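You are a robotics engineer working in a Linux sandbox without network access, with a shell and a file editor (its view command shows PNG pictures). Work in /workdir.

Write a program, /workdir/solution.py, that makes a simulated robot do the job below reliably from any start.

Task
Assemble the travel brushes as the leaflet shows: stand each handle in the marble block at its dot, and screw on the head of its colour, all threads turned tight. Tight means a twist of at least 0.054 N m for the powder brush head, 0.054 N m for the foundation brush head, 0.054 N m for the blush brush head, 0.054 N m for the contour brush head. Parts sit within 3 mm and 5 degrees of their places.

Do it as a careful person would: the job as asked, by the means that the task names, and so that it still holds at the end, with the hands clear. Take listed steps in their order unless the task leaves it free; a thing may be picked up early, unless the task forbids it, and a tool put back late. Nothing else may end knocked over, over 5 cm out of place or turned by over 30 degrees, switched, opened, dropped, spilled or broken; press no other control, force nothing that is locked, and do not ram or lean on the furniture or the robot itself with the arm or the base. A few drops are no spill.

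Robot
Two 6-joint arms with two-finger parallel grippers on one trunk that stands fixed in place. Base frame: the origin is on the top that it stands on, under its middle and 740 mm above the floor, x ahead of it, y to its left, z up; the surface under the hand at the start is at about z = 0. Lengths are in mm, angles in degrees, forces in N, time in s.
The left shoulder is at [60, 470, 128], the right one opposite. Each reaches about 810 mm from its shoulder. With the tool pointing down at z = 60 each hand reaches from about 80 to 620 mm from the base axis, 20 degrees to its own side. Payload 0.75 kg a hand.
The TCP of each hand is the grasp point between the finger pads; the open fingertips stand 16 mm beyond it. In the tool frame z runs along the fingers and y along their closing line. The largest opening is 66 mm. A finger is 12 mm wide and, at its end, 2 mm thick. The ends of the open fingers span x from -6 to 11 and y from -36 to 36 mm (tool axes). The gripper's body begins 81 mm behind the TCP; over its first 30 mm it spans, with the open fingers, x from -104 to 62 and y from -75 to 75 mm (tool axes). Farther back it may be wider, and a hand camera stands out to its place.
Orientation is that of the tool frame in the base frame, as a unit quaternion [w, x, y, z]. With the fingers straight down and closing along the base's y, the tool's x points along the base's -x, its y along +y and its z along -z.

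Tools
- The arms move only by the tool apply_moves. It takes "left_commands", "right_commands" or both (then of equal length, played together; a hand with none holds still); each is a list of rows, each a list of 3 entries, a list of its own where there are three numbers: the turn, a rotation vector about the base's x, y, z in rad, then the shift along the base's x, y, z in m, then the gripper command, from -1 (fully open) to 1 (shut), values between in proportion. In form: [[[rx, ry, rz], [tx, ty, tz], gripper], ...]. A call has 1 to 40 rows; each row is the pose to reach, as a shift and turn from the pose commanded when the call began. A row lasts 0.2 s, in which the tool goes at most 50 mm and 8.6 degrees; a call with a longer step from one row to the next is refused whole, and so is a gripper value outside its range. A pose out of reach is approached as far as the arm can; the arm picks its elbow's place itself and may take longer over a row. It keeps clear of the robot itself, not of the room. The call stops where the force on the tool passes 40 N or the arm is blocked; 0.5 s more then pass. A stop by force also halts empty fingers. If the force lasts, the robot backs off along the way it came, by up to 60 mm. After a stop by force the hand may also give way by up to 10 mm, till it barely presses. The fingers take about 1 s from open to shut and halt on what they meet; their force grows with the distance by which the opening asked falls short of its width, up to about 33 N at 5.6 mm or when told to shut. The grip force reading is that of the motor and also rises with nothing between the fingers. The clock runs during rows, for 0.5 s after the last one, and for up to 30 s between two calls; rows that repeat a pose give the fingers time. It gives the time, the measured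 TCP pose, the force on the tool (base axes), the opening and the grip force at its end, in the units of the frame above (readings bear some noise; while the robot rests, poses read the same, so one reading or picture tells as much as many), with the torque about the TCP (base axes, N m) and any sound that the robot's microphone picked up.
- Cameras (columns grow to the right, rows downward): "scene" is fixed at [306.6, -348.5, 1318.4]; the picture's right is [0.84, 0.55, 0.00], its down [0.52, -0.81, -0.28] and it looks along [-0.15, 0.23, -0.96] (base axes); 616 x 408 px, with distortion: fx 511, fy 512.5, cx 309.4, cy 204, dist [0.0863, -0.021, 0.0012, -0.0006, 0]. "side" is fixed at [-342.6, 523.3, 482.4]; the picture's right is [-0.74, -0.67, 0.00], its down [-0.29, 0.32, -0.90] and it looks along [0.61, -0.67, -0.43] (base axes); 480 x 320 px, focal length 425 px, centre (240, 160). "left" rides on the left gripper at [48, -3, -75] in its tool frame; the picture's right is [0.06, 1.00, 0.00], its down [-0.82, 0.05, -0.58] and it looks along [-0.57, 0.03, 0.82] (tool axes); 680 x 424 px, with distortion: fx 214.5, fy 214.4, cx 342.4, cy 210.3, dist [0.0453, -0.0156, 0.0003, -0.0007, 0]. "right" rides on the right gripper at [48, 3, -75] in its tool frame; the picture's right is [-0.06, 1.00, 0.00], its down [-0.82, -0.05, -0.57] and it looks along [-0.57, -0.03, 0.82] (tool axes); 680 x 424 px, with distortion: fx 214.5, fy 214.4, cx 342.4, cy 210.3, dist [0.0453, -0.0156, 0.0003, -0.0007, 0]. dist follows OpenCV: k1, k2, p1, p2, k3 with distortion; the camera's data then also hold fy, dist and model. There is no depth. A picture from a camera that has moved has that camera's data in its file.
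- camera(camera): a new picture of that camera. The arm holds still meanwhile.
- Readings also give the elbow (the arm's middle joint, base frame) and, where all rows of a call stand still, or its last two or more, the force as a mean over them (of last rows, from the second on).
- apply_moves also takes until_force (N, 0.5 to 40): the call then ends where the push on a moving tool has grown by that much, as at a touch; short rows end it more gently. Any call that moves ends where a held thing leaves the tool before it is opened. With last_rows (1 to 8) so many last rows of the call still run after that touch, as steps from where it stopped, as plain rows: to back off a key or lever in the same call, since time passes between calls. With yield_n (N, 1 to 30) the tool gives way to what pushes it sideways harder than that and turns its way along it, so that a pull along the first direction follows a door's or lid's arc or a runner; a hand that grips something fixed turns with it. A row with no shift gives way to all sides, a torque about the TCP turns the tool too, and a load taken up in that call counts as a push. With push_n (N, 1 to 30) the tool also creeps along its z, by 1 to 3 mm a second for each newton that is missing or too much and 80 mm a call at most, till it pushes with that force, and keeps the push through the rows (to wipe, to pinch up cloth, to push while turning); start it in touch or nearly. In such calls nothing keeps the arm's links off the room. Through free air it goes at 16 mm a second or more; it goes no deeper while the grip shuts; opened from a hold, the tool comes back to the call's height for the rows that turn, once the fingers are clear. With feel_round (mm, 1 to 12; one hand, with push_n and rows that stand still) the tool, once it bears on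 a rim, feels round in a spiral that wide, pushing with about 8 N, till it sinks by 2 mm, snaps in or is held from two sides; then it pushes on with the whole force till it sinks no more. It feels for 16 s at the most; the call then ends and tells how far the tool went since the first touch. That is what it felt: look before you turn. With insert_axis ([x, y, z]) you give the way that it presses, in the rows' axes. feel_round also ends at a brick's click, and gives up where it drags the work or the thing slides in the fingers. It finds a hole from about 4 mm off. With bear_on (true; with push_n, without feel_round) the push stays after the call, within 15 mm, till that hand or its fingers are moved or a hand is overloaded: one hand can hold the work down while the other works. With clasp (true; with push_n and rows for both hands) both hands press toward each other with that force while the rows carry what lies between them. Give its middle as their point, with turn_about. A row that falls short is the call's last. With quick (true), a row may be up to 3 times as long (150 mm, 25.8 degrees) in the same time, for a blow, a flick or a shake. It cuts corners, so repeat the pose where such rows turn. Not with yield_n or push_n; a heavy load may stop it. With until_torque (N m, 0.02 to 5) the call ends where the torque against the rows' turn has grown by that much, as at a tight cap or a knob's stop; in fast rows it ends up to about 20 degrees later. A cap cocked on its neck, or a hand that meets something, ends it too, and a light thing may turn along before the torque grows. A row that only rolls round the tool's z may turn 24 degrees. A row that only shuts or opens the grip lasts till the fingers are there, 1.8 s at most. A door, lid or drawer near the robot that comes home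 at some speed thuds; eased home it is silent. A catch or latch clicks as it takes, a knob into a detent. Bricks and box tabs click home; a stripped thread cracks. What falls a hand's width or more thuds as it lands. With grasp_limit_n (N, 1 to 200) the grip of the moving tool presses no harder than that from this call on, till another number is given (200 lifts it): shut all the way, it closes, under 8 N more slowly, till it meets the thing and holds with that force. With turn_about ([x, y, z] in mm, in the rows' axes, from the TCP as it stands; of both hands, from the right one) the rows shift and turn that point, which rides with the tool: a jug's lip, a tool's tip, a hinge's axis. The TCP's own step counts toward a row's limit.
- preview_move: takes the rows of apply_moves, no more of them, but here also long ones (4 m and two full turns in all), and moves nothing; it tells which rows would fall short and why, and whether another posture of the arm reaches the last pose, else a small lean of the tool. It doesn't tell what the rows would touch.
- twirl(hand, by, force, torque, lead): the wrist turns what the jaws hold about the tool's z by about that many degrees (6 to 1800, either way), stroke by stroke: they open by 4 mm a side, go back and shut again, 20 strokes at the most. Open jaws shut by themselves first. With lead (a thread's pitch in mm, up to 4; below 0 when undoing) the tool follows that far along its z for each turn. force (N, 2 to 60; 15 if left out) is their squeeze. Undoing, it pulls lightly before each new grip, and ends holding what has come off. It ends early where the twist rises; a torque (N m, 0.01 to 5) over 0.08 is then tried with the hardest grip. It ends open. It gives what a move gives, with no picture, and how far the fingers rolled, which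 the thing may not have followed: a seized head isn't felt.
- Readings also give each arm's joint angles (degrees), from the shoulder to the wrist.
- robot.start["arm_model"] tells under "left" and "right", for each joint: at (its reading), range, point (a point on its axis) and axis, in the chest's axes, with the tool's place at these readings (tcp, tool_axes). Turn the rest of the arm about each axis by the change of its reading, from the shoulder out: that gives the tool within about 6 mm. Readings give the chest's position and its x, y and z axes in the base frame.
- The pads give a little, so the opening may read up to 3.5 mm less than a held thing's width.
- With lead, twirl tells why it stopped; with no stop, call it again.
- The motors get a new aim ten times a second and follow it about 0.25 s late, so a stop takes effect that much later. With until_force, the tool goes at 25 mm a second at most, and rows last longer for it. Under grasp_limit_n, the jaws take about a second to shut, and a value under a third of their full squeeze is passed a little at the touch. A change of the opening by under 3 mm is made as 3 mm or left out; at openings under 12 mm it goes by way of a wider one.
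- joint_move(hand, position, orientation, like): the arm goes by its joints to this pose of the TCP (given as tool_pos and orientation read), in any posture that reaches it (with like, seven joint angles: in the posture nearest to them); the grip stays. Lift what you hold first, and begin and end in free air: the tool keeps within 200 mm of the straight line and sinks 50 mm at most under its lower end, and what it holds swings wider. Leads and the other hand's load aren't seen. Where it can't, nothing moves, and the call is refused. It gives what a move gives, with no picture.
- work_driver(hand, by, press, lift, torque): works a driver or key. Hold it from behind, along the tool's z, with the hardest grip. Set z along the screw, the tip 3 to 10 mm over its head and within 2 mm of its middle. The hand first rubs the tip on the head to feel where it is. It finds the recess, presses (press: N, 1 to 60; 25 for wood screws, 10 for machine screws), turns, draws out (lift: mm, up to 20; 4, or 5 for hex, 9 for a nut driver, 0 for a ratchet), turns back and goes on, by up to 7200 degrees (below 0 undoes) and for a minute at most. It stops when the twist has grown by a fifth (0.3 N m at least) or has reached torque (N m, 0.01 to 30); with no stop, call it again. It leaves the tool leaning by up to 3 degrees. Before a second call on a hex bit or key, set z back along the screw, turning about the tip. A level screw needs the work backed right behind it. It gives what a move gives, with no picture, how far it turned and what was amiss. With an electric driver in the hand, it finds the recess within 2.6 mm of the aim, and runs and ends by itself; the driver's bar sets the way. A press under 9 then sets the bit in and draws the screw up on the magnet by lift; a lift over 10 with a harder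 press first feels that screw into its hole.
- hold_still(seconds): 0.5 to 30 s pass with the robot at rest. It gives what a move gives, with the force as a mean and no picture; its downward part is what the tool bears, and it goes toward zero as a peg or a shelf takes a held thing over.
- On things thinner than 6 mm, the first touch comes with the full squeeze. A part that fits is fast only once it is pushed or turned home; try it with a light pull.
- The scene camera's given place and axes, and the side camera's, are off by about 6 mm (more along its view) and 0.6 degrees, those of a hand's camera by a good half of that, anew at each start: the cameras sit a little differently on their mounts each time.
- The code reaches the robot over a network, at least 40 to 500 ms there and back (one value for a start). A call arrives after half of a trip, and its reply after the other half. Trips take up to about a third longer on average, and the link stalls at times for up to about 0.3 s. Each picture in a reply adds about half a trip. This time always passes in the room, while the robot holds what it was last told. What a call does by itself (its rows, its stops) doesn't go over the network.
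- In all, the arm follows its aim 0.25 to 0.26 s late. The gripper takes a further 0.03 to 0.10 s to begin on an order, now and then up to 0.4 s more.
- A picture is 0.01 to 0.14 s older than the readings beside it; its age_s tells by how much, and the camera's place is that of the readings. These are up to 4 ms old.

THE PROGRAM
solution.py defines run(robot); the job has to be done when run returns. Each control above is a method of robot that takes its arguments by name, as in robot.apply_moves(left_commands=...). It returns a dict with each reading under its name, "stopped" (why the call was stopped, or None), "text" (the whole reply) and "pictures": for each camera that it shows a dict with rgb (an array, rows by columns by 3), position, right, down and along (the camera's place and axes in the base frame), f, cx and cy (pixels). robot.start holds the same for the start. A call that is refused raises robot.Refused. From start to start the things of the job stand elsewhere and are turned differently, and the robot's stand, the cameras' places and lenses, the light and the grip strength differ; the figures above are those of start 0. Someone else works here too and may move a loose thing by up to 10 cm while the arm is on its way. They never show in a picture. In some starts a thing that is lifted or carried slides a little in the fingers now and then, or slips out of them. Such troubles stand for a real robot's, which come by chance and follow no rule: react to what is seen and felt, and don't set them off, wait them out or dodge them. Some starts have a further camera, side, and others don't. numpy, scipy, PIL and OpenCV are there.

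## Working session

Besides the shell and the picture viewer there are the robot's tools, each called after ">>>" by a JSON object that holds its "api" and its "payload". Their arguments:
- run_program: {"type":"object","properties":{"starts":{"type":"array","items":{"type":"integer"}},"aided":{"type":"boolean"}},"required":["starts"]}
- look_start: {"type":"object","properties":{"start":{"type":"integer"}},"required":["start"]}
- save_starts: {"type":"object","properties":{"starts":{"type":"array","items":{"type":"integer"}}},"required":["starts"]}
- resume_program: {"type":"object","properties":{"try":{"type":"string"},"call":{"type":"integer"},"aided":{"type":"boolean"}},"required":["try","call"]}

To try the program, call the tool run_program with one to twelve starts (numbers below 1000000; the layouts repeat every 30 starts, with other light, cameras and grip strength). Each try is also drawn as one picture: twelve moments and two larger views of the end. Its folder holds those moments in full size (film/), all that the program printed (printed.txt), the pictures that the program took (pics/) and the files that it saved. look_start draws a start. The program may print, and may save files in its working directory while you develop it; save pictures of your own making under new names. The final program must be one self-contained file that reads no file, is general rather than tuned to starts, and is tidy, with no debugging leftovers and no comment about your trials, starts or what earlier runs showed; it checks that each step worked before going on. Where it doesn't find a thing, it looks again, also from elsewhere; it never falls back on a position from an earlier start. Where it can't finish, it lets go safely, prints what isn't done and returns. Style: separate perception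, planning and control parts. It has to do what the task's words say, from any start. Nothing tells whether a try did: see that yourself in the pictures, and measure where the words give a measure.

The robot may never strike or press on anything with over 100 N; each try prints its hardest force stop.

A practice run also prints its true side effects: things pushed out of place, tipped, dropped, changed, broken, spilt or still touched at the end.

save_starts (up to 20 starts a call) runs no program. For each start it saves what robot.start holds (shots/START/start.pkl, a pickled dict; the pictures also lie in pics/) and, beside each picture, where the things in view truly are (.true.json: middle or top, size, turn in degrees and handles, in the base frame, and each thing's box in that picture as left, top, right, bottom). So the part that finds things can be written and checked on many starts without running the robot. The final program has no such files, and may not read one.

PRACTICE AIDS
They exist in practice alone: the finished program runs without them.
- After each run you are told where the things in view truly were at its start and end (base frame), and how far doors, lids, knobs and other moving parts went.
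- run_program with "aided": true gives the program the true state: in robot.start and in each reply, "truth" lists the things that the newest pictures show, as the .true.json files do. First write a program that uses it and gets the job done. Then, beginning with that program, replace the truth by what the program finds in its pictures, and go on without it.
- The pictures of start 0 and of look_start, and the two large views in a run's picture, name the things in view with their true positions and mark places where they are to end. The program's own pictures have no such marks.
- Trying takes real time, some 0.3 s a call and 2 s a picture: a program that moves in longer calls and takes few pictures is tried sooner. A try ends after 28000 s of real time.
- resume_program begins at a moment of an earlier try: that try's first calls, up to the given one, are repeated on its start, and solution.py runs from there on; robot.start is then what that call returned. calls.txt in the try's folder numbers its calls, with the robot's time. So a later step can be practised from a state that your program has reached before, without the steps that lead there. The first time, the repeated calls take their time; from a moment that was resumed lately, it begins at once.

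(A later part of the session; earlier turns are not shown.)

```bash
cd /workdir; cat src/m_arm.py src/n_look.py
```

```text
# ======================================================================================
# Control: one arm
# ======================================================================================


def read_pose(reply, hand):
    w, x, y, z = reply[hand + "_orientation"]
    return pose(Rotation.from_quat([x, y, z, w]).as_matrix(), reply[hand + "_tool_pos"])


def blend(a, b, share):
    step = pose_error(b, a) * share
    return pose(rot(step[3:]) @ a[:3, :3], a[:3, 3] + step[:3])


class Arm:
    """Moves one arm to true poses, allowing for the sag and friction of its joints."""

    def __init__(self, robot, hand, table):
        self.robot, self.hand, self.table = robot, hand, table
        self.kinematics = Kinematics(robot.start["arm_model"][hand], np.array(robot.start["chest position"]))
        self.model = ArmModel(self.kinematics)
        self.planner = Planner(self)
        self.other = None
        self.grip = -1.0
        self.held, self.hold = None, None
        self.read(robot.start)
        self.aim = self.joints.copy()
        self.slack = np.zeros(6)
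        self.parked = False
        self.given_mounts = []
        self.white = np.ones(3)

    # ---- readings

    def read(self, reply):
        q = rad(np.array(reply[self.hand + "_joint angles"])[MOVING_JOINTS])
        T, J = self.kinematics.jacobian(q)
        self.read_pose = read_pose(reply, self.hand)
        weights = np.r_[np.full(3, 1 / 0.1), np.full(3, 1 / rad(0.06))]
        system = np.vstack([J * weights[:, None], np.eye(6) / rad(0.05)])
        error = np.r_[pose_error(self.read_pose, T) * weights, np.zeros(6)]
        self.joints = q + np.linalg.lstsq(system, error, rcond=None)[0]
        self.opening = reply[self.hand + "_opening"]
        self.twist = reply[self.hand + "_torque"][2]
        if self.held is not None:
            self.held.pose = self.tool @ self.hold
        self.reply = reply  #DEV
        clock(reply)  #DEV

    @property
    def tool(self):
        return self.model.tool(self.joints)

    def grips(self, part):
        return -4.7 < self.opening - 2 * part.radius < 0.8

    def picture(self):
        view = View(self.robot.camera(camera=self.hand)["pictures"][self.hand])
        self.given_mounts.append(inverse(self.read_pose) @ view.camera)
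        first = self.given_mounts[0]
        given = first @ twist(np.median([untwist(inverse(first) @ m) for m in self.given_mounts], axis=0))
        T, J = self.kinematics.jacobian(self.joints)
        error = pose_error(view.camera @ inverse(given), T)
        system = np.vstack([J * TURN_WEIGHT[:, None], np.eye(6) * 20])
        view.joints = self.joints + np.linalg.lstsq(system, np.r_[error * TURN_WEIGHT, np.zeros(6)], rcond=None)[0]
        return view

    def look(self):
        """A new picture, with the true pose of its camera and the fingers masked."""
        view = self.picture()
        view.tool = self.model.tool(view.joints)
        view.camera = view.tool @ self.model.mount()
        view.hidden = view.outline_mask(finger_hulls(view.tool, self.opening))
        view.white = self.white
        keep(self, view)  #DEV
        return view

    # ---- rows

    def friction(self, q):
        """The middle and half width of the band in which each joint ignores its aim."""
        load = self.kinematics.leverage(q)
        middle = rad([0, -0.186 * load[1], -0.094 - 0.066 * load[2], -0.1 * load[3], -0.1 * load[4], 0])
        half = rad([0.12, 0.4 + 0.097 * abs(load[1]), 0.33, 0.1, 0.2, 0.15])
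        return middle, half

    def split(self, start, end):
        """Joint aims from one to another, no farther apart than a row can go."""
        step = pose_error(self.kinematics.forward(end), self.kinematics.forward(start))
        if np.all(end[:5] == start[:5]):
            short = abs(end[5] - start[5]) < rad(23)
        else:
            short = np.linalg.norm(step[:3]) < 47 and np.linalg.norm(step[3:]) < rad(8.3)
        return [end] if short else self.split(start, (start + end) / 2) + self.split((start + end) / 2, end)

    def play(self, aims, **options):
        """Send these joint aims as rows."""
        self.parked = False
        poses = [aim for start, end in zip([self.aim, *aims], aims) for aim in self.split(start, end)]
        for first in range(0, len(poses), 40):
            start = self.kinematics.forward(self.aim)
            steps = [pose_error(self.kinematics.forward(aim), start) for aim in poses[first:first + 40]]
            rows = [[step[3:].tolist(), (step[:3] / 1000).tolist(), self.grip] for step in steps]
            reply = self.robot.apply_moves(**{self.hand + "_commands": rows}, **options)
            before = self.aim - self.joints
            turned = self.joints
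            self.aim = poses[first:first + 40][-1]
            self.read(reply)
            half = self.friction(self.joints)[1]
            self.slack = np.clip(self.slack + self.aim - self.joints - before, -half, half)
            moved = self.joints - turned
            self.slack += (np.sign(moved) * half - self.slack) * ramp(np.abs(moved), rad(0.06), rad(0.16))
            if reply["stopped"] or np.abs(self.aim - self.joints).max() > rad(12):
                note("STOPPED", self.hand, (reply["stopped"] or reply["text"])[:110], reply[self.hand + "_contact_force"], np.degrees(self.joints))  #DEV
                for arm in (self, self.other):      # a stop resets the aims of both arms
                    arm.read(reply)
                    arm.take_aim()
                raise Stopped(f"the {self.hand} arm {reply['stopped'] or 'fell short'}")

    def aims_for(self, path, push=0.85):
        """Aims that lead each joint by its friction, so that it follows the path of joint readings."""
        aims, last, lead = [], self.joints, np.zeros(6)
        for q in path:
            middle, half = self.friction(q)
            if np.any(q != last):
                lead = np.tanh((q - last) / rad(0.04))
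            aims.append(q + middle + push * half * lead)
            last = q
        return aims

    def take_aim(self):
        """Give the motors the present posture as their aim, so that the aim is known exactly."""
        aim = self.joints + self.friction(self.joints)[0]
        goal = self.kinematics.forward(aim)
        x, y, z, w = Rotation.from_matrix(goal[:3, :3]).as_quat().tolist()
        like = np.insert(np.degrees(aim), 2, 0.0).tolist()
        self.aim, self.slack = self.joints.copy(), np.zeros(6)
        try:
            self.read(self.robot.joint_move(hand=self.hand, position=goal[:3, 3].tolist(), orientation=[w, x, y, z],
                                            like=like))
        except self.robot.Refused:
            note("TAKE AIM REFUSED")  #DEV
            return
        self.aim = aim

    # ---- moves

    def line(self, start, seed, goal, step):
        """Joint readings along a straight line."""
        change = pose_error(goal, start)
        count = int(max(np.linalg.norm(change[:3]) / step, np.linalg.norm(change[3:]) / rad(7))) + 1
        path = []
        for k in range(1, count + 1):
            seed = self.model.solve(blend(start, goal, k / count), seed)
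            if seed is None:
                raise Trouble(f"the {self.hand} arm does not reach")
            path.append(seed)
        return path

    def follow(self, path, rest=1, **options):
        before = self.joints  #DEV
        self.play(self.aims_for(path + path[-1:] * rest), **options)
        record(self, "follow", before, path)  #DEV
        if len(path) > 1:
            self.slack = np.tanh((path[-1] - path[-2]) / rad(0.04)) * self.friction(self.joints)[1]

    def move(self, goal, step=30.0, rest=1, **options):
        self.follow(self.line(self.tool, self.joints, goal, step), rest, **options)

    def pass_through(self, goals, step):
        path, start = [self.joints], self.tool
        for goal in goals:
            path, start = path + self.line(start, path[-1], goal, step), goal
        self.follow(path[1:])

    def travel(self, q):
        if q is None:
            raise Trouble(f"the {self.hand} arm does not reach")
        self.follow(self.planner.route(q))

    def park(self):
        if not self.parked:
            side = SIDE[self.hand]
            self.travel(self.planner.posture(pose(downward(rad(-20 * side)), (330, 370 * side, 215))))
            self.parked = True

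    def miss(self, goal, point=(0, 0, 0)):
        """The shift of this point of the tool, and the turn, that are left to the goal, in the tool's axes."""
        tool = self.tool
        return (np.array([apply(goal, point) - apply(tool, point), pose_error(goal, tool)[3:]]) @ tool[:3, :3]).ravel()

    def nudge(self, goal, point, wrist_only):
        """A short step, made as a change of the present aims. The wrist's joints stick the least."""
        T, J = self.kinematics.jacobian(self.joints + self.model.correction(self.joints), point)
        J, miss = np.kron(np.eye(2), T[:3, :3].T) @ J, self.miss(goal, point)
        if wrist_only:
            change = np.r_[0, 0, 0, np.linalg.lstsq(J[[0, 1, 5], 3:], miss[[0, 1, 5]], rcond=None)[0]]
        else:
            change = np.linalg.lstsq(J, miss, rcond=None)[0]
        middle, half = self.friction(self.joints)
        lead = self.aim - self.joints - middle
        slack = np.clip(np.clip(self.slack, lead - rad(0.3), lead + rad(0.3)), -half, half)
        take_up = (np.sign(change) * half - slack) * ramp(np.abs(change), rad(0.02), rad(0.08))
        before = self.joints  #DEV
        self.play([self.aim + change + 0.85 * take_up])
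        record(self, "wrist" if wrist_only else "settle", before, [before + change])  #DEV
        note("nudge", self.hand, "w" * int(wrist_only), miss[:3], self.miss(goal, point) * [1, 1, 1, 57.3, 57.3, 57.3], level=2)  #DEV

    def settle(self, goal, point=(0, 0, 0), across=0.5, along=2.5, tries=5):
        """Work off what friction leaves of the way to the goal, for one point of the tool."""
        for _ in range(tries):
            miss = self.miss(goal, point)
            sideways = np.hypot(*miss[:2])
            if sideways < across and abs(miss[2]) < along:
                break
            if np.linalg.norm(miss[:3]) > 20 or np.linalg.norm(miss[3:]) > rad(10):
                self.move(goal)
            else:
                self.nudge(goal, point, sideways < 4.0 and abs(miss[2]) < along)

    def roll_to(self, angle, step=rad(22), **options):
        """Turn the last joint alone."""
        count = int(abs(angle - self.aim[5]) / step) + 1
        self.play([np.r_[self.aim[:5], a] for a in np.linspace(self.aim[5], angle, count + 1)[1:]], **options)

    def plan_opening(self, opening):
        """The fingers go to this opening during the next move."""
        self.grip = float(np.clip(1 - 2 * opening / FULL_OPENING, -1, 1))

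    def set_opening(self, opening, **options):
        """Move the fingers while the arm comes to rest where it is."""
        self.plan_opening(opening)
        self.play([self.joints + self.friction(self.joints)[0]] * 3, **options)
# ======================================================================================
# Control: looking
# ======================================================================================


def see_part(arm, part, slack, view=None):
    """Bring a part's pose up to date. It may have shifted by `slack` against this hand's reckoning."""
    view = view or arm.look()
    doubt = part.doubt + spread(slack, slack / 8)
    sighting = follow_part(view, part, doubt, hidden_by(view, arm.table.parts, part))
    if sighting.edges < 0.3:
        raise Trouble(f"{part} is not where it was")
    part.pose, part.doubt = sighting.pose, sighting.covariance
    return sighting


def recognise(arm, part):
    """As see_part, for the first look of a hand that has come to take a part from the table."""
    view = arm.look()
    sighting = see_part(arm, part, 6.5, view)
    paint = paint_seen(view, part, part.pose)
    note("recognise", part, paint, sighting.colours, sighting.edges)  #DEV
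    unclear = paint is None and sighting.colours < 0.2
    if sighting.edges < (0.7 if unclear else 0.45) or paint not in (part.colour, None):
        raise Trouble(f"{part} is not where it was")


def see_held(arm, view):
    """Bring the hold on a part up to date. It counts as unchanged unless a slide fits clearly better."""
    part = arm.held
    if not arm.grips(part):
        raise Trouble(f"{part} has left the fingers")
    part.pose = view.tool @ arm.hold
    to_part = adjoint(inverse(arm.hold))
    still, slid = (follow_part(view, part, part.doubt + to_part @ slack @ to_part.T)
                   for slack in (spread(0.05, 0.05), spread([2.0, 0.05, 3.0], [0.1, 2.5, 0.1])))
    sighting = slid if slid.edges > still.edges + 0.12 else still
    if sighting.edges < 0.6:
        swung = search_held(view, part, arm.hold)
        pads = apply(view.tool, SIDE_GRIP_POINT)
        slide = np.linalg.norm(apply(swung.pose @ inverse(part.pose), pads) - pads)
        note("SWUNG" * (swung.edges > sighting.edges + 0.12 + 0.015 * slide) or "unswung", sighting.edges, swung.edges, slide)  #DEV
        sighting = swung if swung.edges > sighting.edges + 0.12 + 0.015 * slide else sighting
    arm.hold, part.doubt = inverse(view.tool) @ sighting.pose, sighting.covariance
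    part.pose = arm.tool @ arm.hold
    note("hold", "SLID" * (sighting is slid), arm.hold[:3, 3], arm.hold[:3, 2] * 57.3, sighting.edges)  #DEV


def see_block(arm, view, slack):
    """Bring the block's pose up to date."""
    table = arm.table
    fit = follow_block(view, table.block, slack, table.parts)
    if fit is None:
        raise Trouble("the block is not where it was")
    shift = max(np.linalg.norm(apply(fit.pose, socket) - apply(table.block, socket)) for socket in SOCKETS.values())
    table.set_block(fit.pose)
    if shift > 12 + 2 * slack:
        raise Trouble("the block has been moved")


class Scout:
    """Looks around for the things of the job."""

    BEARING_VIEWS = ((-85, 25, 310), (-90, 5, 240), (-150, 10, 210), (-75, 35, 190), (-10, 10, 210), (-45, 0, 180),
                     (-120, 25, 260), (-50, 20, 270), (-100, 15, 190), (-20, 20, 300))
    SEARCH_VIEWS = ((90, 22, 260), (170, 18, 260), (20, 22, 250), (-90, 20, 260))

    def __init__(self, robot, arms, table):
        self.robot, self.arms, self.table = robot, arms, table

    def overview(self):
        for arm in self.arms:
            arm.park()
        return View(self.robot.camera(camera="scene")["pictures"]["scene"])

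    def get_bearings(self):
        """Find the leaflet and the block, and learn from the block where the hands truly are."""
        table = self.table
        table.leaflet = find_leaflet([View(self.robot.start["pictures"]["scene"])])
        for arm in self.arms:
            arm.take_aim()
            arm.park()
            view = arm.picture()
            fit = fit_fingers(view, arm.kinematics.forward(view.joints), arm.opening)
            note("fingers", fit.share, (inverse(fit.pose) @ view.camera)[:3, 3])  #DEV
            arm.model.set_seat(fit, view.camera)
        scene = self.overview()
        table.leaflet = find_leaflet([scene]) if table.leaflet is None else table.leaflet
        calibration = Calibration({arm.hand: arm.model for arm in self.arms})
        views = []
        for arm in self.arms:
            views += [(arm, view) for view in self.study_block(arm, calibration)]
            calibration.refit()
            table.set_block(calibration.block)
            arm.park()
        for arm, view in views:
            view.camera = arm.model.tool(view.joints) @ arm.model.mount()
        table.leaflet = find_leaflet([scene] + [view for _, view in views])

    def study_block(self, arm, calibration):
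        table, side, views, whites = self.table, SIDE[arm.hand], [], []
        for yaw, pitch, distance in self.BEARING_VIEWS:
            middle = np.array([250.0, 30.0, BLOCK_TOP]) if table.block is None else table.block[:3, 3]
            postures = (arm.planner.vantage(middle + Y * side * back, rad(yaw * side), rad(pitch), distance)
                        for back in (0, 30, 60, 100))
            q = next((q for q in postures if q is not None), None)
            if q is None:
                continue
            arm.travel(q)
            view = arm.look()
            fit = search_block(view)
            note("block", fit and (fit.matched, round(fit.share, 2), fit.pose[:3, 3], np.degrees(heading(fit.pose[:3, 0])).round(1)), level=2)  #DEV
            if fit:
                calibration.add(arm.hand, view, fit)
                table.set_block(flat_pose(*fit.pose[:2, 3], BLOCK_TOP, heading(fit.pose[:3, 0])))
                views.append(view)
                whites.append(marble_colour(view, fit.pose))
            if len(views) == 6:
                break
        if len(views) < 2:
            raise Trouble(f"the {arm.hand} hand does not find the block")
        arm.white = np.median(whites, axis=0)
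        return views

    def tour(self, stops):
        """Views of these places, each from the arm on its side, at the given yaw, pitch and distance."""
        for place, (yaw, pitch, distance) in stops:
            near = sorted(self.arms, key=lambda arm: np.linalg.norm(place - arm.kinematics.shoulder))
            for arm in sorted(near, key=lambda arm: arm.held is not None):
                q = arm.planner.vantage(place, rad(yaw), rad(pitch), distance)
                if q is not None:
                    arm.other.park()
                    arm.travel(q)
                    yield arm, arm.look()
                    break

    def find_block(self):
        table = self.table
        fitted = [part for part in table.parts if part.in_place]
        places = [table.block[:3, 3] + shift for shift in (0, Y * 90, -Y * 90)]
        yaws = np.degrees(heading(table.block[:3, 0])) + np.array([90, 45, 135, 0, 180, -90])
        for arm, view in self.tour((place, (yaw, 15, 320)) for place in places for yaw in yaws):
            held = hidden_by(view, [arm.held] if arm.held else [])
            fit = search_block(view, fitted, held)
            note("find block", fit and (fit.matched, fit.share, fit.pose[:3, 3]))  #DEV
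            if fit:
                return table.set_block(fit.pose)
        raise Trouble("the block is not to be found")

    def find(self, part):
        """Look for a part: where it last was, on the side where it is packed, then all over the table."""
        side = SIDE[part.packed_side]
        likely = [np.array([250.0, 250.0 * side, 10.0])]
        if part.last_pose is not None:
            likely.insert(0, np.r_[apply(part.last_pose, Z * part.length / 2)[:2], 10.0])
        elsewhere = [np.array([x, y * side, 10.0]) for x, y in
                     ((250, 20), (250, -230), (120, 150), (120, -150), (370, 380), (370, -380), (390, 0))]
        stops = [(place, view) for place in likely for view in self.SEARCH_VIEWS[:3]]
        stops += [(place, view) for view in self.SEARCH_VIEWS for place in elsewhere]
        for _, view in self.tour(stops):
            self.scan(view, type(part))
            if part.pose is not None:
                return
        raise Trouble(f"{part} is not to be found")

    def scan(self, view, kind):
        for part in self.table.parts:
            if isinstance(part, kind) and part.pose is None:
                sighting = search_part(view, part, self.table.may_hold, hidden_by(view, self.table.parts))
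                if sighting:
                    part.pose, part.doubt = sighting.pose, resting_doubt(part, sighting.pose, 3.0)
                    note("found", part, part.middle, part.pose[:3, 2], sighting.colours, sighting.edges)  #DEV

    def rises(self, parts, arm=None):
        """How far these parts stand above their places, as this hand sees it, or else as seen from the block's sides.

        Parts that are not seen at their places are left out.
        """
        table, rises = self.table, {}
        yaw = np.degrees(heading(table.block[:3, 0]))
        stops = [(table.block[:3, 3] + Z * 30, (yaw + turn, pitch, 230))
                 for pitch in (35, 20) for turn in (90, -90, 55, -125, 125, -55)]
        for viewer, view in islice(chain([(arm, arm.look())] if arm else [], self.tour(stops)), 4):
            with suppress(Trouble):
                see_block(viewer, view, 7.0)
                for part in parts:
                    sighting = sight_in_place(view, part, table.parts)
                    if sighting is not None:
                        rises[part] = min(rise_of(sighting, part), rises.get(part, np.inf))
            if all(rises.get(part, np.inf) < HEIGHT_TOLERANCE for part in parts):
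                break
        return rises
```

```bash
cd /workdir; cat src/o_take.py src/p_place.py
```

```text
# ======================================================================================
# Control: taking and putting down
# ======================================================================================

FULL_SQUEEZE = 200


def shut_on(arm, part, widest=np.inf):
    arm.set_opening(0.0, grasp_limit_n=FULL_SQUEEZE)
    note("grip", arm.hand, part, arm.opening)  #DEV
    if not arm.grips(part) or arm.opening > widest:
        part.missed_grips += 1
        raise Trouble(f"the fingers missed {part}")
    hold = inverse(arm.tool) @ part.pose
    axis = unit(hold[:3, 2] * [1, 0, 1])
    R = turn_onto(hold[:3, 2], axis) @ hold[:3, :3]
    if part.square:
        R = R @ rot(Z * wrap(heading(R.T @ Y), np.pi / 2))
    note("hold before centring", hold[:3, 3], hold[:3, 2], level=2)  #DEV
    arm.held, arm.hold = part, pose(R, hold[:3, 3] * [1, 0, 1])
    part.doubt = part.doubt + spread(0.3, 0.3)


def let_go(arm, opening, back):
    arm.set_opening(opening)
    arm.held = None
    arm.move(backed(arm.tool, back), step=15)


def take_lying(arm, part, grip):
    arm.other.park()
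    arm.plan_opening(FULL_OPENING)
    arm.travel(arm.planner.posture(grip.tool(55), None, rad(6)))
    recognise(arm, part)
    arm.plan_opening(grip.opening)
    arm.move(grip.tool(25))
    see_part(arm, part, 0.5)
    arm.move(grip.tool(), step=10)
    if arm.miss(grip.tool())[2] < 4.5:      # else the fingertips have met something
        arm.settle(grip.tool(), across=1.2, along=1.5, tries=2)
    shut_on(arm, part, part.foot_width)
    arm.move(backed(arm.tool, 35), step=12)
    see_held(arm, arm.look())


def close_in(arm, part, yaw, height, stations):
    """Come up to an upright part by way of these stations, looking at each, and grip it from above."""
    arm.plan_opening(2 * part.radius + 27)
    for station in stations:
        arm.move(backed(top_grip(part, part.pose, yaw, height), *station), step=15)
        see_part(arm, part, 0.4)
    arm.move(top_grip(part, part.pose, yaw, height), step=12)
    see_part(arm, part, 0.3)
    arm.settle(top_grip(part, part.pose, yaw, height), across=0.7)
    shut_on(arm, part)


def take_standing(arm, part, yaw):
    arm.other.park()
    arm.plan_opening(FULL_OPENING)
    arm.travel(arm.planner.posture(backed(top_grip(part, part.pose, yaw, part.top_grip), 62, 50)))
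    recognise(arm, part)
    close_in(arm, part, yaw, part.top_grip, [(45, 0)])
    arm.move(shifted(arm.tool, Z * 16), step=5)
    arm.move(shifted(arm.tool, Z * 45))
    see_held(arm, arm.look())


def hand_over(giver, taker):
    """The giver, which holds a part by its foot, offers it upright; the taker grips it from above."""
    part, yaw = giver.held, rad(90) * SIDE[giver.hand]
    taker.park()
    giver.travel(giver.planner.posture(*offering(giver.hand, giver.hold)))
    see_held(giver, giver.look())
    giver.settle(offering(giver.hand, giver.hold)[0], across=5, along=5, tries=2)
    giver.held = None
    try:
        taker.plan_opening(FULL_OPENING)
        first = backed(top_grip(part, part.pose, yaw, part.passing_grip), 15 if part.square else 40, 70)
        taker.travel(taker.planner.posture(first))
        see_part(taker, part, 7.0)
        close_in(taker, part, yaw, part.passing_grip, [(3 if part.square else 15, 32)])
    except Trouble:
        giver.held = part
        raise
    let_go(giver, 2 * part.radius + 24, 70)
    see_held(taker, taker.look())


def put_down(arm, scene, taker=None):
    """Stand or lay what the arm holds on the bare table."""
    part = arm.held
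    spot, yaw = plan_put_down(arm, *bare_spots(scene), taker)
    note("put down", part, spot, np.degrees(yaw))  #DEV
    arm.travel(arm.planner.posture(resting_grip(part, arm.hold, spot + Z * 30, yaw)))
    see_held(arm, arm.look())
    for depth in (3.0, 7.0, 11.0):
        goal = resting_grip(part, arm.hold, spot - Z * depth, yaw)
        arm.move(goal, step=6)
        note("down", arm.tool[2, 3] - goal[2, 3] - depth, arm.reply[arm.hand + "_contact_force"])  #DEV
        if arm.tool[2, 3] - goal[2, 3] > 2.8:
            break
    let_go(arm, 2 * part.radius + 22, 60)
    part.doubt = resting_doubt(part, part.pose, 2.0)
# ======================================================================================
# Control: standing a handle, and screwing on a head
# ======================================================================================

TURNING_SQUEEZE = 17        # N; the pads then slip at about 0.12 N m
TIGHT_TWIST = 0.065         # N m


def begin_placing(arm):
    """Bring the held part over its place, after a look from higher up. Gives the plan for putting it there."""
    arm.other.park()
    plan = plan_placing(arm, arm.held, arm.hold)[0]
    if plan is None:
        raise Trouble(f"the {arm.hand} arm cannot bring {arm.held} to its place")
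    note("placing", arm.hand, arm.held, np.degrees(wrap(plan.yaw - heading(arm.table.block[:3, 0]))))  #DEV
    for lookout in arm.planner.detours(arm.planner.posture(plan.tool(arm.hold, *plan.EXTREMES[0])))[1:2]:
        arm.travel(lookout)
        see_block(arm, arm.look(), 7.0)
    arm.travel(arm.planner.posture(plan.tool(arm.hold, *plan.EXTREMES[0])))
    view = arm.look()
    see_held(arm, view)
    see_block(arm, view, 7.0)
    return plan


def foot_offset(arm, plan):
    return plan.offset(apply(arm.tool, arm.hold[:3, 3]))


def enter_socket(arm, plan):
    """Dip the butt's low corner into the socket, slide it into the socket's corner, and right it as it goes in."""
    hold, tilt = arm.hold, plan.TILT
    arm.move(plan.tool(hold, 7, -2, tilt), step=6)
    arm.settle(plan.tool(hold, 7, -2, tilt), hold[:3, 3], across=1.0, along=3.0, tries=3)
    arm.move(plan.tool(hold, -0.5 - plan.lag, -2, tilt), step=3)
    log = [foot_offset(arm, plan)]  #DEV
    touch = min(foot_offset(arm, plan)[2], plan.TOUCH) - plan.lag
    arm.move(plan.tool(hold, touch - 0.5, 2, tilt), step=1.5)
    log += [foot_offset(arm, plan)]  #DEV
    plan.lag = np.clip(plan.lag + foot_offset(arm, plan)[2] - plan.TOUCH - 0.5, 0.0, 3.0)
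    stops = ((touch - 4, 1.5, tilt), (-6, 0.7, tilt / 2), (-9, 0, 0))
    arm.pass_through([plan.tool(hold, *stop) for stop in stops], step=1.5)
    note("enter socket", *log, foot_offset(arm, plan), arm.reply[arm.hand + "_contact_force"])  #DEV
    return foot_offset(arm, plan)[2] < -2.5


def let_down(arm, plan):
    """Lower a handle as far as it goes freely, and let go. Drawn back, it would bind and lift the block."""
    for depth in (15, 22, SOCKET_DEPTH):
        arm.move(plan.tool(arm.hold, -depth), step=3)
        note("lowered", foot_offset(arm, plan), arm.reply[arm.hand + "_contact_force"])  #DEV
        if foot_offset(arm, plan)[2] > 5 - depth:
            break
    let_go(arm, WORKING_OPENING, 55)
    plan.handle.pose = arm.table.place_of(plan.handle)
    tell(arm.robot.camera(camera=arm.hand), plan.handle)  #DEV


def stand_handle(arm, handle):
    plan = begin_placing(arm)
    for _ in range(5):
        arm.move(plan.tool(arm.hold, 14, -2, plan.TILT), step=8)
        view = arm.look()
        see_held(arm, view)
        see_block(arm, view, 1.5)
        if enter_socket(arm, plan):
            handle.in_place = True
            return let_down(arm, plan)
        arm.move(plan.tool(arm.hold, 8), step=4)
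    raise Trouble(f"{handle} does not go into its socket")


def press_home(arm, handle):
    """Take a handle that has stuck in its socket again, and lower it the rest of the way."""
    arm.other.park()
    plan = plan_placing(arm, handle)[0]
    arm.plan_opening(2 * handle.radius + 27)
    arm.travel(arm.planner.posture(backed(top_grip(handle, handle.pose, plan.yaw, handle.top_grip), 65)))
    view = arm.look()
    see_block(arm, view, 7.0)
    sighting = sight_in_place(view, handle, arm.table.parts)
    if sighting is not None and rise_of(sighting, handle) > HEIGHT_TOLERANCE:
        handle.pose, handle.doubt = sighting.pose, sighting.covariance
        close_in(arm, handle, plan.yaw, handle.top_grip, [])
        let_down(arm, plan)


def bear_down(arm, plan, depth, aside=0.0):
    """Aim the upright head this deep, circling a little to shake off friction.

    Gives how high its foot is then seen over the stud's tip. The readings won't do for that, as the arm flexes.
    """
    near, goal = plan.tool(arm.hold, 1.5 - depth, aside), plan.tool(arm.hold, -depth, aside)
    arm.pass_through([near, *(shifted(near, step) for step in ring(1.8, 5)), near, goal], step=2.5)
    view = arm.look()
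    fit = follow_block(view, arm.table.block, 3.0, arm.table.parts)
    block = arm.table.block if fit is None else fit.pose
    return apply(inverse(block) @ view.tool, arm.hold[:3, 3])[2] - (HANDLE_LENGTH - SOCKET_DEPTH)


def feel_tip(arm, plan):
    """Press the head's foot, set off centre, on the stud's tip.

    Gives the depth to aim at for that, and the foot's height there as it is read and as it is seen.
    """
    arm.pass_through([plan.tool(arm.hold, 4, plan.OFF_CENTRE), plan.tool(arm.hold, -3, plan.OFF_CENTRE)], step=3)
    log = [foot_offset(arm, plan)[2]]  #DEV
    for depth in (6, 9, 12):
        before = arm.tool[2, 3]
        arm.move(plan.tool(arm.hold, -depth, plan.OFF_CENTRE), step=3)
        log += [foot_offset(arm, plan)[2]]  #DEV
        if before - arm.tool[2, 3] < 1.3:
            break
    seen = bear_down(arm, plan, depth, plan.OFF_CENTRE)
    note("tip", foot_offset(arm, plan), depth, np.array(log), arm.reply[arm.hand + "_contact_force"], "SEEN", seen)  #DEV
    return depth, foot_offset(arm, plan)[2], seen


def enter_stud(arm, plan, depth, tip_read, tip_seen):
    """Touch the stud with the tilted foot, draw the foot across until its bore has caught the stud, and right it."""
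    hold, tilt = arm.hold, plan.TILT
    arm.move(plan.tool(hold, tip_read + 7, 2.5, tilt), step=6)
    arm.settle(plan.tool(hold, tip_read + 7, 2.5, tilt), hold[:3, 3], across=0.8, along=3.0, tries=3)
    log = [foot_offset(arm, plan)]  #DEV
    arm.move(plan.tool(hold, 0.5 - depth, 2.5, tilt), step=2.5)
    drift = foot_offset(arm, plan)[0]
    log += [foot_offset(arm, plan)]  #DEV
    arm.move(plan.tool(hold, -0.5 - depth, -7, tilt), step=1.2)
    log += [foot_offset(arm, plan)]  #DEV
    arm.pass_through([plan.tool(hold, -1 - depth, -1, tilt / 2), plan.tool(hold, -1.7 - depth)], step=1.2)
    plan.lead -= 0.5 * drift
    for _ in range(3):
        share = (tip_seen - bear_down(arm, plan, depth + STUD_LEAD_IN)) / STUD_LEAD_IN
        note("enter stud", tip_read, *log, foot_offset(arm, plan), arm.reply[arm.hand + "_contact_force"], "READ", tip_read - foot_offset(arm, plan)[2], "SUNK", share * STUD_LEAD_IN)  #DEV
        if not 0.4 < share < 0.85:
            break
    return share > 0.72


def set_head(arm, head):
    plan = begin_placing(arm)
    for _ in range(6):
        depth, tip_read, tip_seen = feel_tip(arm, plan)
        felt = arm.hold
        arm.pass_through([plan.tool(arm.hold, 8, 4.0), backed(plan.tool(arm.hold, 14), 0, -12)], step=6)
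        if abs(tip_seen) > 2.5:
            slide_hold(arm, 0.8 * tip_seen)
        view = arm.look()
        see_held(arm, view)
        see_block(arm, view, 1.5)
        plan.handle.doubt = spread([0.6, 0.6, 0.3], [0.4, 0.4, 2.0])
        see_part(arm, plan.handle, 0.1, view)
        change = arm.hold[2, 3] - felt[2, 3]
        if abs(change) < 1.5 and enter_stud(arm, plan, depth, tip_read - change, tip_seen - change):
            head.in_place, head.turned = True, 0.0
            arm.set_opening(WORKING_OPENING)
            arm.held, head.pose = None, arm.table.place_of(head)
            return
    raise Trouble(f"{head} does not go onto its stud")


def slide_hold(arm, farther):
    """The held part is this much farther out than thought: along the line of sight, where pictures tell little."""
    ray = arm.hold[:3, 3] - arm.model.mount()[:3, 3]
    arm.hold = shifted(arm.hold, ray * farther / ray[2])


def reach_head(arm, head):
    """Bring the open fingers around a head that is on its stud."""
    arm.other.park()
    plan = plan_placing(arm, head)[0]
    arm.plan_opening(WORKING_OPENING + 4)
    arm.travel(arm.planner.posture(backed(turning_grip(arm.table, head, plan.yaw), head.length - 3)))
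    see_block(arm, arm.look(), 7.0)
    arm.settle(backed(turning_grip(arm.table, head, plan.yaw), head.length - 3), across=1.5, along=4.0)
    arm.move(turning_grip(arm.table, head, plan.yaw), step=8)


def centre_on(arm, head):
    goal = turning_grip(arm.table, head, heading(-arm.tool[:3, 0]))
    arm.settle(goal, across=1.0, along=2.8, tries=3)
    arm.settle(goal, across=2.0, along=3.5)
    if np.linalg.norm(arm.miss(goal)[:3]) > 4.5:
        raise Trouble(f"the {arm.hand} hand does not come to {head}")


def grip_to_turn(arm, head):
    arm.set_opening(0.0, grasp_limit_n=TURNING_SQUEEZE)
    if not arm.grips(head):
        raise Trouble(f"the fingers missed {head}")


def stroke(arm, head, start, end):
    """Turn the head with the last joint. Tells whether it went freely all the way."""
    arm.roll_to(start)
    centre_on(arm, head)
    grip_to_turn(arm, head)
    with suppress(Stopped):
        arm.roll_to(end, rad(15), until_torque=0.06)
    head.turned += abs(arm.joints[5] - start)
    note("stroke", np.degrees([start, arm.joints[5], head.turned]), arm.twist, apply(inverse(head.pose), arm.tool[:3, 3]), arm.opening)  #DEV
    arm.set_opening(WORKING_OPENING)
    return abs(arm.joints[5] - end) < rad(4)


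def resisting_twist(arm, head, way):
    """How much more torque a short turn takes with the head gripped than with the fingers open."""
    arm.roll_to(arm.aim[5] + way * rad(8), rad(5))
    free = arm.twist
    grip_to_turn(arm, head)
    arm.roll_to(arm.aim[5] + way * rad(12), rad(5))
    gain = arm.twist - free
    arm.set_opening(WORKING_OPENING)
    return gain


def is_tight(arm, head, start, way):
    """The torque reading is noisy, so it is taken again until the mean is clearly on one side."""
    gains = []
    while len(gains) < 8:
        if len(gains) % 3 == 0:
            arm.roll_to(start)
            centre_on(arm, head)
        gains.append(resisting_twist(arm, head, way))
        if len(gains) >= 3 and abs(np.mean(gains) - TIGHT_TWIST) > 0.06 / np.sqrt(len(gains)):
            break
    note("resisting", np.array(gains), np.mean(gains))  #DEV
    return np.mean(gains) > TIGHT_TWIST


def screw_tight(arm, head):
    """Turn the head stroke by stroke, until the pads slip on it. Near the thread's end the strokes are short."""
    arm.move(turning_grip(arm.table, head, heading(-arm.tool[:3, 0])))
    first, last = plan_stroke(arm, head)
    way = np.sign(last - first)
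    for _ in range(24):
        length = min(abs(last - first), max(THREAD_TURN + rad(20) - head.turned, rad(60)))
        went_freely = stroke(arm, head, first, first + way * length)
        if (head.turned > THREAD_TURN or not went_freely) and is_tight(arm, head, first, way):
            arm.move(backed(arm.tool, head.length - 3), step=15)
            tell(arm.robot.camera(camera=arm.hand), head, arm.table.handles[head.colour])  #DEV
            return
    raise Trouble(f"{head} does not become tight")
```

```bash
cd /workdir; cat src/q_job.py src/k_grips.py src/l_places.py
```

```text
# ======================================================================================
# Control: the job
# ======================================================================================

ATTEMPTS = 5


class Job:
    def __init__(self, robot):
        self.robot = robot
        self.table = Table()
        left, right = self.arms = Arm(robot, "left", self.table), Arm(robot, "right", self.table)
        left.other, right.other = right, left
        self.scout = Scout(robot, self.arms, self.table)

    def succeeds(self, step, *arguments):
        """Run a step, and tell whether it worked."""
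        try:
            step(*arguments)
        except (Trouble, self.robot.Refused, ValueError, cv2.error) as trouble:
            print(f"Trouble: {trouble}.")
            import traceback; note("TROUBLE", trouble, [f.name for f in traceback.extract_tb(trouble.__traceback__)])  #DEV
            return False
        return True

    def holder(self, part):
        return next((arm for arm in self.arms if arm.held is part), None)

    def pick_up(self, part, placers):
        """A standing part is best taken by a placer, a lying one by the arm that then hands it to a placer."""
        if part.pose is None:
            self.scout.find(part)
        near = sorted(self.arms, key=lambda arm: np.linalg.norm(part.middle - arm.kinematics.shoulder))
        for arm in sorted(near, key=lambda arm: (arm if part.standing else arm.other) not in placers):
            plan = plan_top_grip(arm, part, part.pose) if part.standing else plan_side_grip(arm, part)
            if plan is not None:
                note("pick up", arm.hand, part, np.degrees(plan) if part.standing else (plan.hug, np.degrees([plan.roll, plan.lean])))  #DEV
                return (take_standing if part.standing else take_lying)(arm, part, plan)
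        raise Trouble(f"no arm can take {part} where it is")

    def free_hands(self, keep=None):
        for arm in self.arms:
            if arm.held not in (None, keep):
                put_down(arm, self.scout.overview())

    def fetch(self, part, placers):
        """Get the part into the hand of a placer, gripped from above."""
        if self.holder(part) is None:
            self.pick_up(part, placers)
        if not is_from_above(self.holder(part).hold):
            hand_over(self.holder(part), self.holder(part).other)
        arm = self.holder(part)
        if arm not in placers:
            put_down(arm, self.scout.overview(), arm.other)
            self.pick_up(part, placers)
        return self.holder(part)

    def fit(self, part):
        self.free_hands(part)
        if part.in_place:
            self.check_place(part, self.scout.rises([part]))
        placers = choose_placers(self.arms, part)
        arm = placers[-1] if part.in_place else self.fetch(part, placers)
        if isinstance(part, Handle):
            (press_home if part.in_place else stand_handle)(arm, part)
        else:
            (reach_head if part.in_place else set_head)(arm, part)
            screw_tight(arm, part)
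        self.confirm(part, self.scout.rises([part], arm))

    def check_place(self, part, rises):
        """A part that was not seen in its place is looked for elsewhere."""
        if part not in rises:
            part.forget()
            part.in_place = False
            if not self.succeeds(self.scout.find, part):
                print(f"Not confirmed: {part} in its place.")
                part.in_place, part.pose = True, self.table.place_of(part)

    def confirm(self, part, rises):
        """A part is done unless it is found elsewhere, or seen to stand too high."""
        part.done = False
        self.check_place(part, rises)
        if not part.in_place:
            raise Trouble(f"{part} is not in its place")
        if rises.get(part, 0.0) > HEIGHT_TOLERANCE:
            raise Trouble(f"{part} stands too high")
        part.done = True

    def withdraw(self, arm):
        """Take a hand away from whatever it was at."""
        if arm.parked:
            return
        if arm.held is not None and not arm.held.in_place:
            arm.set_opening(0.0)
            if arm.grips(arm.held):
                return arm.move(shifted(arm.tool, Z * np.clip(160 - arm.tool[2, 3], 0, 45)), step=12)
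            arm.held.forget()
        arm.held = None
        if arm.opening < WORKING_OPENING:
            arm.set_opening(WORKING_OPENING)
        if arm.tool[2, 3] < 160 or np.linalg.norm(arm.tool[:3, 3] - arm.other.tool[:3, 3]) < 120:
            arm.move(backed(arm.tool, 50), step=12)

    def recover(self, keep_hold):
        """Clear the hands, and have everything that is loose looked for anew."""
        for arm in sorted(self.arms, key=lambda arm: arm.held is not None):
            self.succeeds(self.withdraw, arm)
            self.succeeds(arm.park)
        if not keep_hold:
            self.succeeds(self.free_hands)
        for part in self.table.parts:
            if not part.in_place and self.holder(part) is None:
                part.forget()
        self.succeeds(self.scout.find_block)

    def persist(self, part):
        for attempt in range(1, ATTEMPTS + 1):
            if part.done or self.succeeds(self.fit, part):
                return
            self.recover(keep_hold=attempt % 2 == 1 and attempt < ATTEMPTS)

    def inspect(self):
        """Look the finished brushes over, and fit anew a head that is no longer in its place."""
        heads = [head for head in self.table.heads.values() if head.done]
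        rises = self.scout.rises(heads)
        for head in heads:
            if not self.succeeds(self.confirm, head, rises):
                self.persist(head)

    def assemble(self):
        handles, heads = self.table.handles, self.table.heads
        for handle in handles.values():
            self.persist(handle)
            checkpoint(self, "handle_" + handle.colour)  #DEV
        for colour, head in heads.items():
            if handles[colour].done:
                self.persist(head)
            checkpoint(self, "head_" + head.colour)  #DEV
        self.succeeds(self.inspect)

    def run(self):
        if any(self.succeeds(self.scout.get_bearings) for _ in range(2)):
            checkpoint(self, "bearings")  #DEV
            self.assemble()
        for arm in self.arms:
            self.succeeds(arm.park)
        undone = [str(part) for part in self.table.parts if not part.done]
        print("Not done: " + ", ".join(undone) + "." if undone else "All four brushes are assembled.")


def run(robot):
    robot = Counting(robot)  #DEV
    Job(robot).run()
# ======================================================================================
# Planning: grips
# ======================================================================================

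SIDE_GRIP_POINT = np.array([3.0, 0.0, 10.5])
EASY_BEND = rad(43)         # an elbow that is straighter than this steers poorly


class SideGrip:
    """A way to take a lying part near its foot, with the camera toward its top.

    With `hug` (1 or -1) the finger on that side grazes the part, so as to get in between it and a thing beside it.
    """

    def __init__(self, part, hug, roll, lean):
        self.part, self.hug, self.roll, self.lean = part, hug, roll, lean
        self.opening = 2 * part.radius + (12 if hug else 22)

    def tool(self, back=0.0):
        """The tool's pose this far before the grip."""
        axis = self.part.pose[:3, 2]
        R = downward(heading(-axis), self.lean) @ rot(X * self.hug * self.roll)
        point = SIDE_GRIP_POINT + Y * self.hug * (self.opening - self.part.foot_width) / 2 + Z * 6 * self.roll
        return backed(pose(R, apply(self.part.pose, Z * self.part.side_grip) - R @ point), back)


def top_grip(part, T, yaw, height):
    """The tool's pose for taking an upright part from above, as near to this yaw as its faces allow."""
    if part.square:
        yaw += wrap(heading(T[:3, 0]) - yaw, np.pi / 2)
    return pose(turn_onto(Z, T[:3, 2]) @ downward(yaw, part.top_lean), apply(T, Z * height))


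def backed(tool, back, aside=0.0):
    """A tool pose drawn back along its fingers, and shifted toward its camera's side."""
    return tool @ pose(None, (aside, 0.0, -back))


def is_from_above(hold):
    return hold[2, 2] < -0.72


def offering(hand, hold):
    """The pose in which a hand offers a part upright to the other, and joint readings near it."""
    side = SIDE[hand]
    level = np.c_[Z, -side * X, -side * Y]
    R = turn_onto(level @ hold[:3, 2], Z) @ level
    return pose(R, np.array([240.0, -side * 90.0, 200.0]) - R @ hold[:3, 3]), rad([63, 18, 107, 138, 43, 33])


def plan_side_grip(arm, part):
    """This arm's way to take a lying part, or None. After each missed grip, it is another way."""
    loose = [other for other in arm.table.parts if not other.in_place]

    def is_clear(grip):
        bend, gap, _ = arm.planner.assess([grip.tool(55)], 38, [part], rad(6))
        return bend > 0.7 * EASY_BEND and gap > 12 and arm.planner.assess([grip.tool(6)], grip.opening, loose, rad(6))[1] > 1

    ways = []
    for hug in (0, 1, -1):
        grips = (SideGrip(part, hug, rad(roll), rad(lean))
                 for roll in ((0, 14, 28) if hug else (0,)) for lean in (0, 7, 14, 20, 30))
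        ways += islice(filter(is_clear, grips), 1)
        if len(ways) > part.missed_grips:
            break
    return ways[part.missed_grips % len(ways)] if ways else None


def plan_top_grip(arm, part, T):
    """The yaw at which this arm best takes a part that stands in pose T, or None."""
    best, best_merit = None, -np.inf
    for yaw in rad(np.arange(0, 360, 90 if part.square else 30)):
        grip = top_grip(part, T, yaw, part.top_grip)
        stations = [backed(grip, 62, 50), backed(grip, 45), backed(grip, 15)]
        bend, gap, roll = arm.planner.assess(stations, 46, [part])
        merit = min(gap, 14) + 30 * min(bend, rad(55)) - 2 * roll
        if bend > 0.7 * EASY_BEND and gap > 1 and roll < rad(160) and merit > best_merit:
            best, best_merit = yaw, merit
    return best


def resting_grip(part, hold, spot, yaw):
    """The tool's pose that has the held part standing or lying at this spot."""
    upright = is_from_above(hold)
    R = downward(yaw, part.top_lean if upright else 0.0)
    axis = R @ hold[:3, 2]
    R = turn_onto(axis, Z if upright else unit(axis * [1, 1, 0])) @ R
    point = apply(hold, Z * (0.0 if upright else part.length / 2))
    return pose(R, spot + Z * (0.0 if upright else part.radius) - R @ point)


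def plan_put_down(arm, spots, radii, taker=None):
    """A bare spot and a yaw for putting down what the arm holds, within the taker's reach if there is one."""
    part, hold = arm.held, arm.hold
    needed = 30.0 if is_from_above(hold) else part.length / 2 + 20
    reach = np.max([np.linalg.norm(spots - one.kinematics.shoulder, axis=1) for one in (arm, taker or arm)], axis=0)
    costs = np.where(radii >= needed, np.maximum(reach, 505) - np.minimum(radii, needed + 55), np.inf)
    outward = heading(-arm.kinematics.shoulder + X * 200)
    while costs.min() < np.inf:
        spot = spots[costs.argmin()]
        costs[np.linalg.norm(spots - spot, axis=1) < 25] = np.inf
        for yaw in outward + rad([0, 45, -45, 90, -90]) if arm.table.distance(spot[None] + Z * 50) > 35 else ():
            grip = resting_grip(part, hold, spot, yaw)
            bend, gap, _ = arm.planner.assess([shifted(grip, Z * 20), backed(grip, 60)], 44)
            if bend > EASY_BEND and gap > 12 and (taker is None or plan_top_grip(taker, part, grip @ hold) is not None):
                return spot, yaw
    raise Trouble(f"there is no free spot for {part}")
# ======================================================================================
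# Planning: putting parts in their places
# ======================================================================================

WORKING_OPENING = 30.0


class SocketPlan:
    """Tool poses for standing a handle in its socket, with the hand at one yaw."""

    TILT = rad(12)
    TOUCH = 1.5                 # at this height the tilted butt meets the socket's rim
    EXTREMES = ((35, -2, TILT), (0, 2, TILT), (-SOCKET_DEPTH, 0, 0))
    TURNS = ((90, 0), (-90, 5), (0, 10), (180, 10))

    def __init__(self, table, handle, yaw, way):
        self.table, self.handle, self.yaw, self.way = table, handle, yaw, way
        self.lag = 0.0          # how much lower to aim, against the arm's friction

    def tool(self, hold, height, aside=0.0, tilt=0.0):
        """The tool's pose that has the butt this high over the block's top.

        With a tilt, one corner of the butt is lowest. `aside` shifts the butt toward that corner, and most
        along the pads, where its place is least sure.
        """
        mouth = self.table.block @ pose(None, SOCKETS[self.handle.colour])
        ahead = np.round(mouth[:3, :3].T @ rot(Z * self.yaw) @ X)
        across = self.way * np.cross(Z, ahead)
        place = mouth @ pose(rot(np.cross(Z, ahead + across) * tilt), (1.6 * ahead + across) * aside + Z * height)
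        tools = [place @ pose(rot(Z * k * np.pi / 2)) @ inverse(hold) for k in range(4)]
        return min(tools, key=lambda tool: abs(wrap(heading(-tool[:3, 0]) - self.yaw)))

    def offset(self, point):
        """Where a point is from the socket's mouth."""
        return apply(inverse(self.table.block), point) - SOCKETS[self.handle.colour]


class StudPlan:
    """Tool poses for setting a head on its handle's stud, with the hand at one yaw."""

    TILT = rad(12)
    OFF_CENTRE = 6.5            # at this offset the stud meets the foot beside its bore
    EXTREMES = ((22, 0, 0), (5, 2, TILT), (-4, -5, TILT))
    TURNS = ((90, 0), (-90, 5))

    def __init__(self, table, head, yaw, way):
        self.table, self.handle, self.yaw = table, table.handles[head.colour], yaw
        self.ahead, self.across = rot(Z * yaw) @ X, way * rot(Z * yaw) @ Y
        self.lead = 0.0         # how far ahead to aim, against the arm's drift

    @property
    def tip(self):
        return apply(self.handle.pose, Z * HANDLE_LENGTH)

    def tool(self, hold, height, aside=0.0, tilt=0.0):
        """The tool's pose that has the head's foot this high over the stud's tip.

        With a tilt, the foot is lowest by one finger; `aside` shifts it toward that finger.
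        """
        R = downward(self.yaw)
        R = rot(np.cross(Z, self.across) * tilt) @ turn_onto(R @ hold[:3, 2], self.table.block[:3, 2]) @ R
        return pose(R, self.tip + Z * height + self.across * aside + self.ahead * self.lead - R @ hold[:3, 3])

    def offset(self, point):
        """Where a point is from the stud's tip: ahead, across and up."""
        return np.array([self.ahead, self.across, Z]) @ (point - self.tip)


def plan_placing(arm, part, hold=None):
    """This arm's best plan for putting the part in its place, and the least bend of its elbow in it."""
    if hold is None:
        hold = inverse(top_grip(part, pose(), 0.0, part.top_grip))
    kind = SocketPlan if isinstance(part, Handle) else StudPlan
    best, best_merit = (None, 0.0), -np.inf
    for turn, dislike in kind.TURNS:
        for way in (1, -1):
            plan = kind(arm.table, part, heading(arm.table.block[:3, 0]) + rad(turn), way)
            bend, gap, roll = arm.planner.assess([plan.tool(hold, *stop) for stop in kind.EXTREMES],
                                                 2 * part.radius, [part, plan.handle])
            merit = np.degrees(min(bend, rad(58)) + bend / 20) + min(gap, 8) - dislike
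            if bend > 0 and gap > -2 and roll < rad(165) and merit > best_merit:
                best, best_merit = (plan, bend), merit
    return best


def choose_placers(arms, part):
    """The arms that are fit to put the part in its place."""
    bends = [plan_placing(arm, part)[1] for arm in arms]
    note("bends", part, np.degrees(bends))  #DEV
    placers = [arm for arm, bend in zip(arms, bends) if bend > 0 and bend >= min(EASY_BEND, max(bends) - rad(6))]
    if not placers:
        raise Trouble(f"no arm reaches the place of {part}")
    return placers


def turning_grip(table, head, yaw):
    """The tool's pose for turning a head that is on its stud."""
    return top_grip(head, table.place_of(head), yaw, head.top_grip + 1.0)


def plan_stroke(arm, head):
    """The last joint's readings at the start and the end of the longest clear clockwise stroke."""
    way = -np.sign(arm.kinematics.chain(arm.joints)[1][5, 2])
    rolls = way * rad(np.arange(-160, 161, 10))
    shape, ignore = hand_points(WORKING_OPENING), [head, arm.table.handles[head.colour]]
    clear = [arm.planner.clearance(np.r_[arm.joints[:5], roll], shape, ignore)[0] > -1 for roll in rolls]
    spans = [(last - first, first, last) for first in range(len(rolls)) for last in range(first + 8, len(rolls))
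             if all(clear[first:last + 1])]
    if not spans:
        raise Trouble(f"there is no room to turn {head}")
    _, first, last = max(spans)
    return rolls[first], rolls[last]
```

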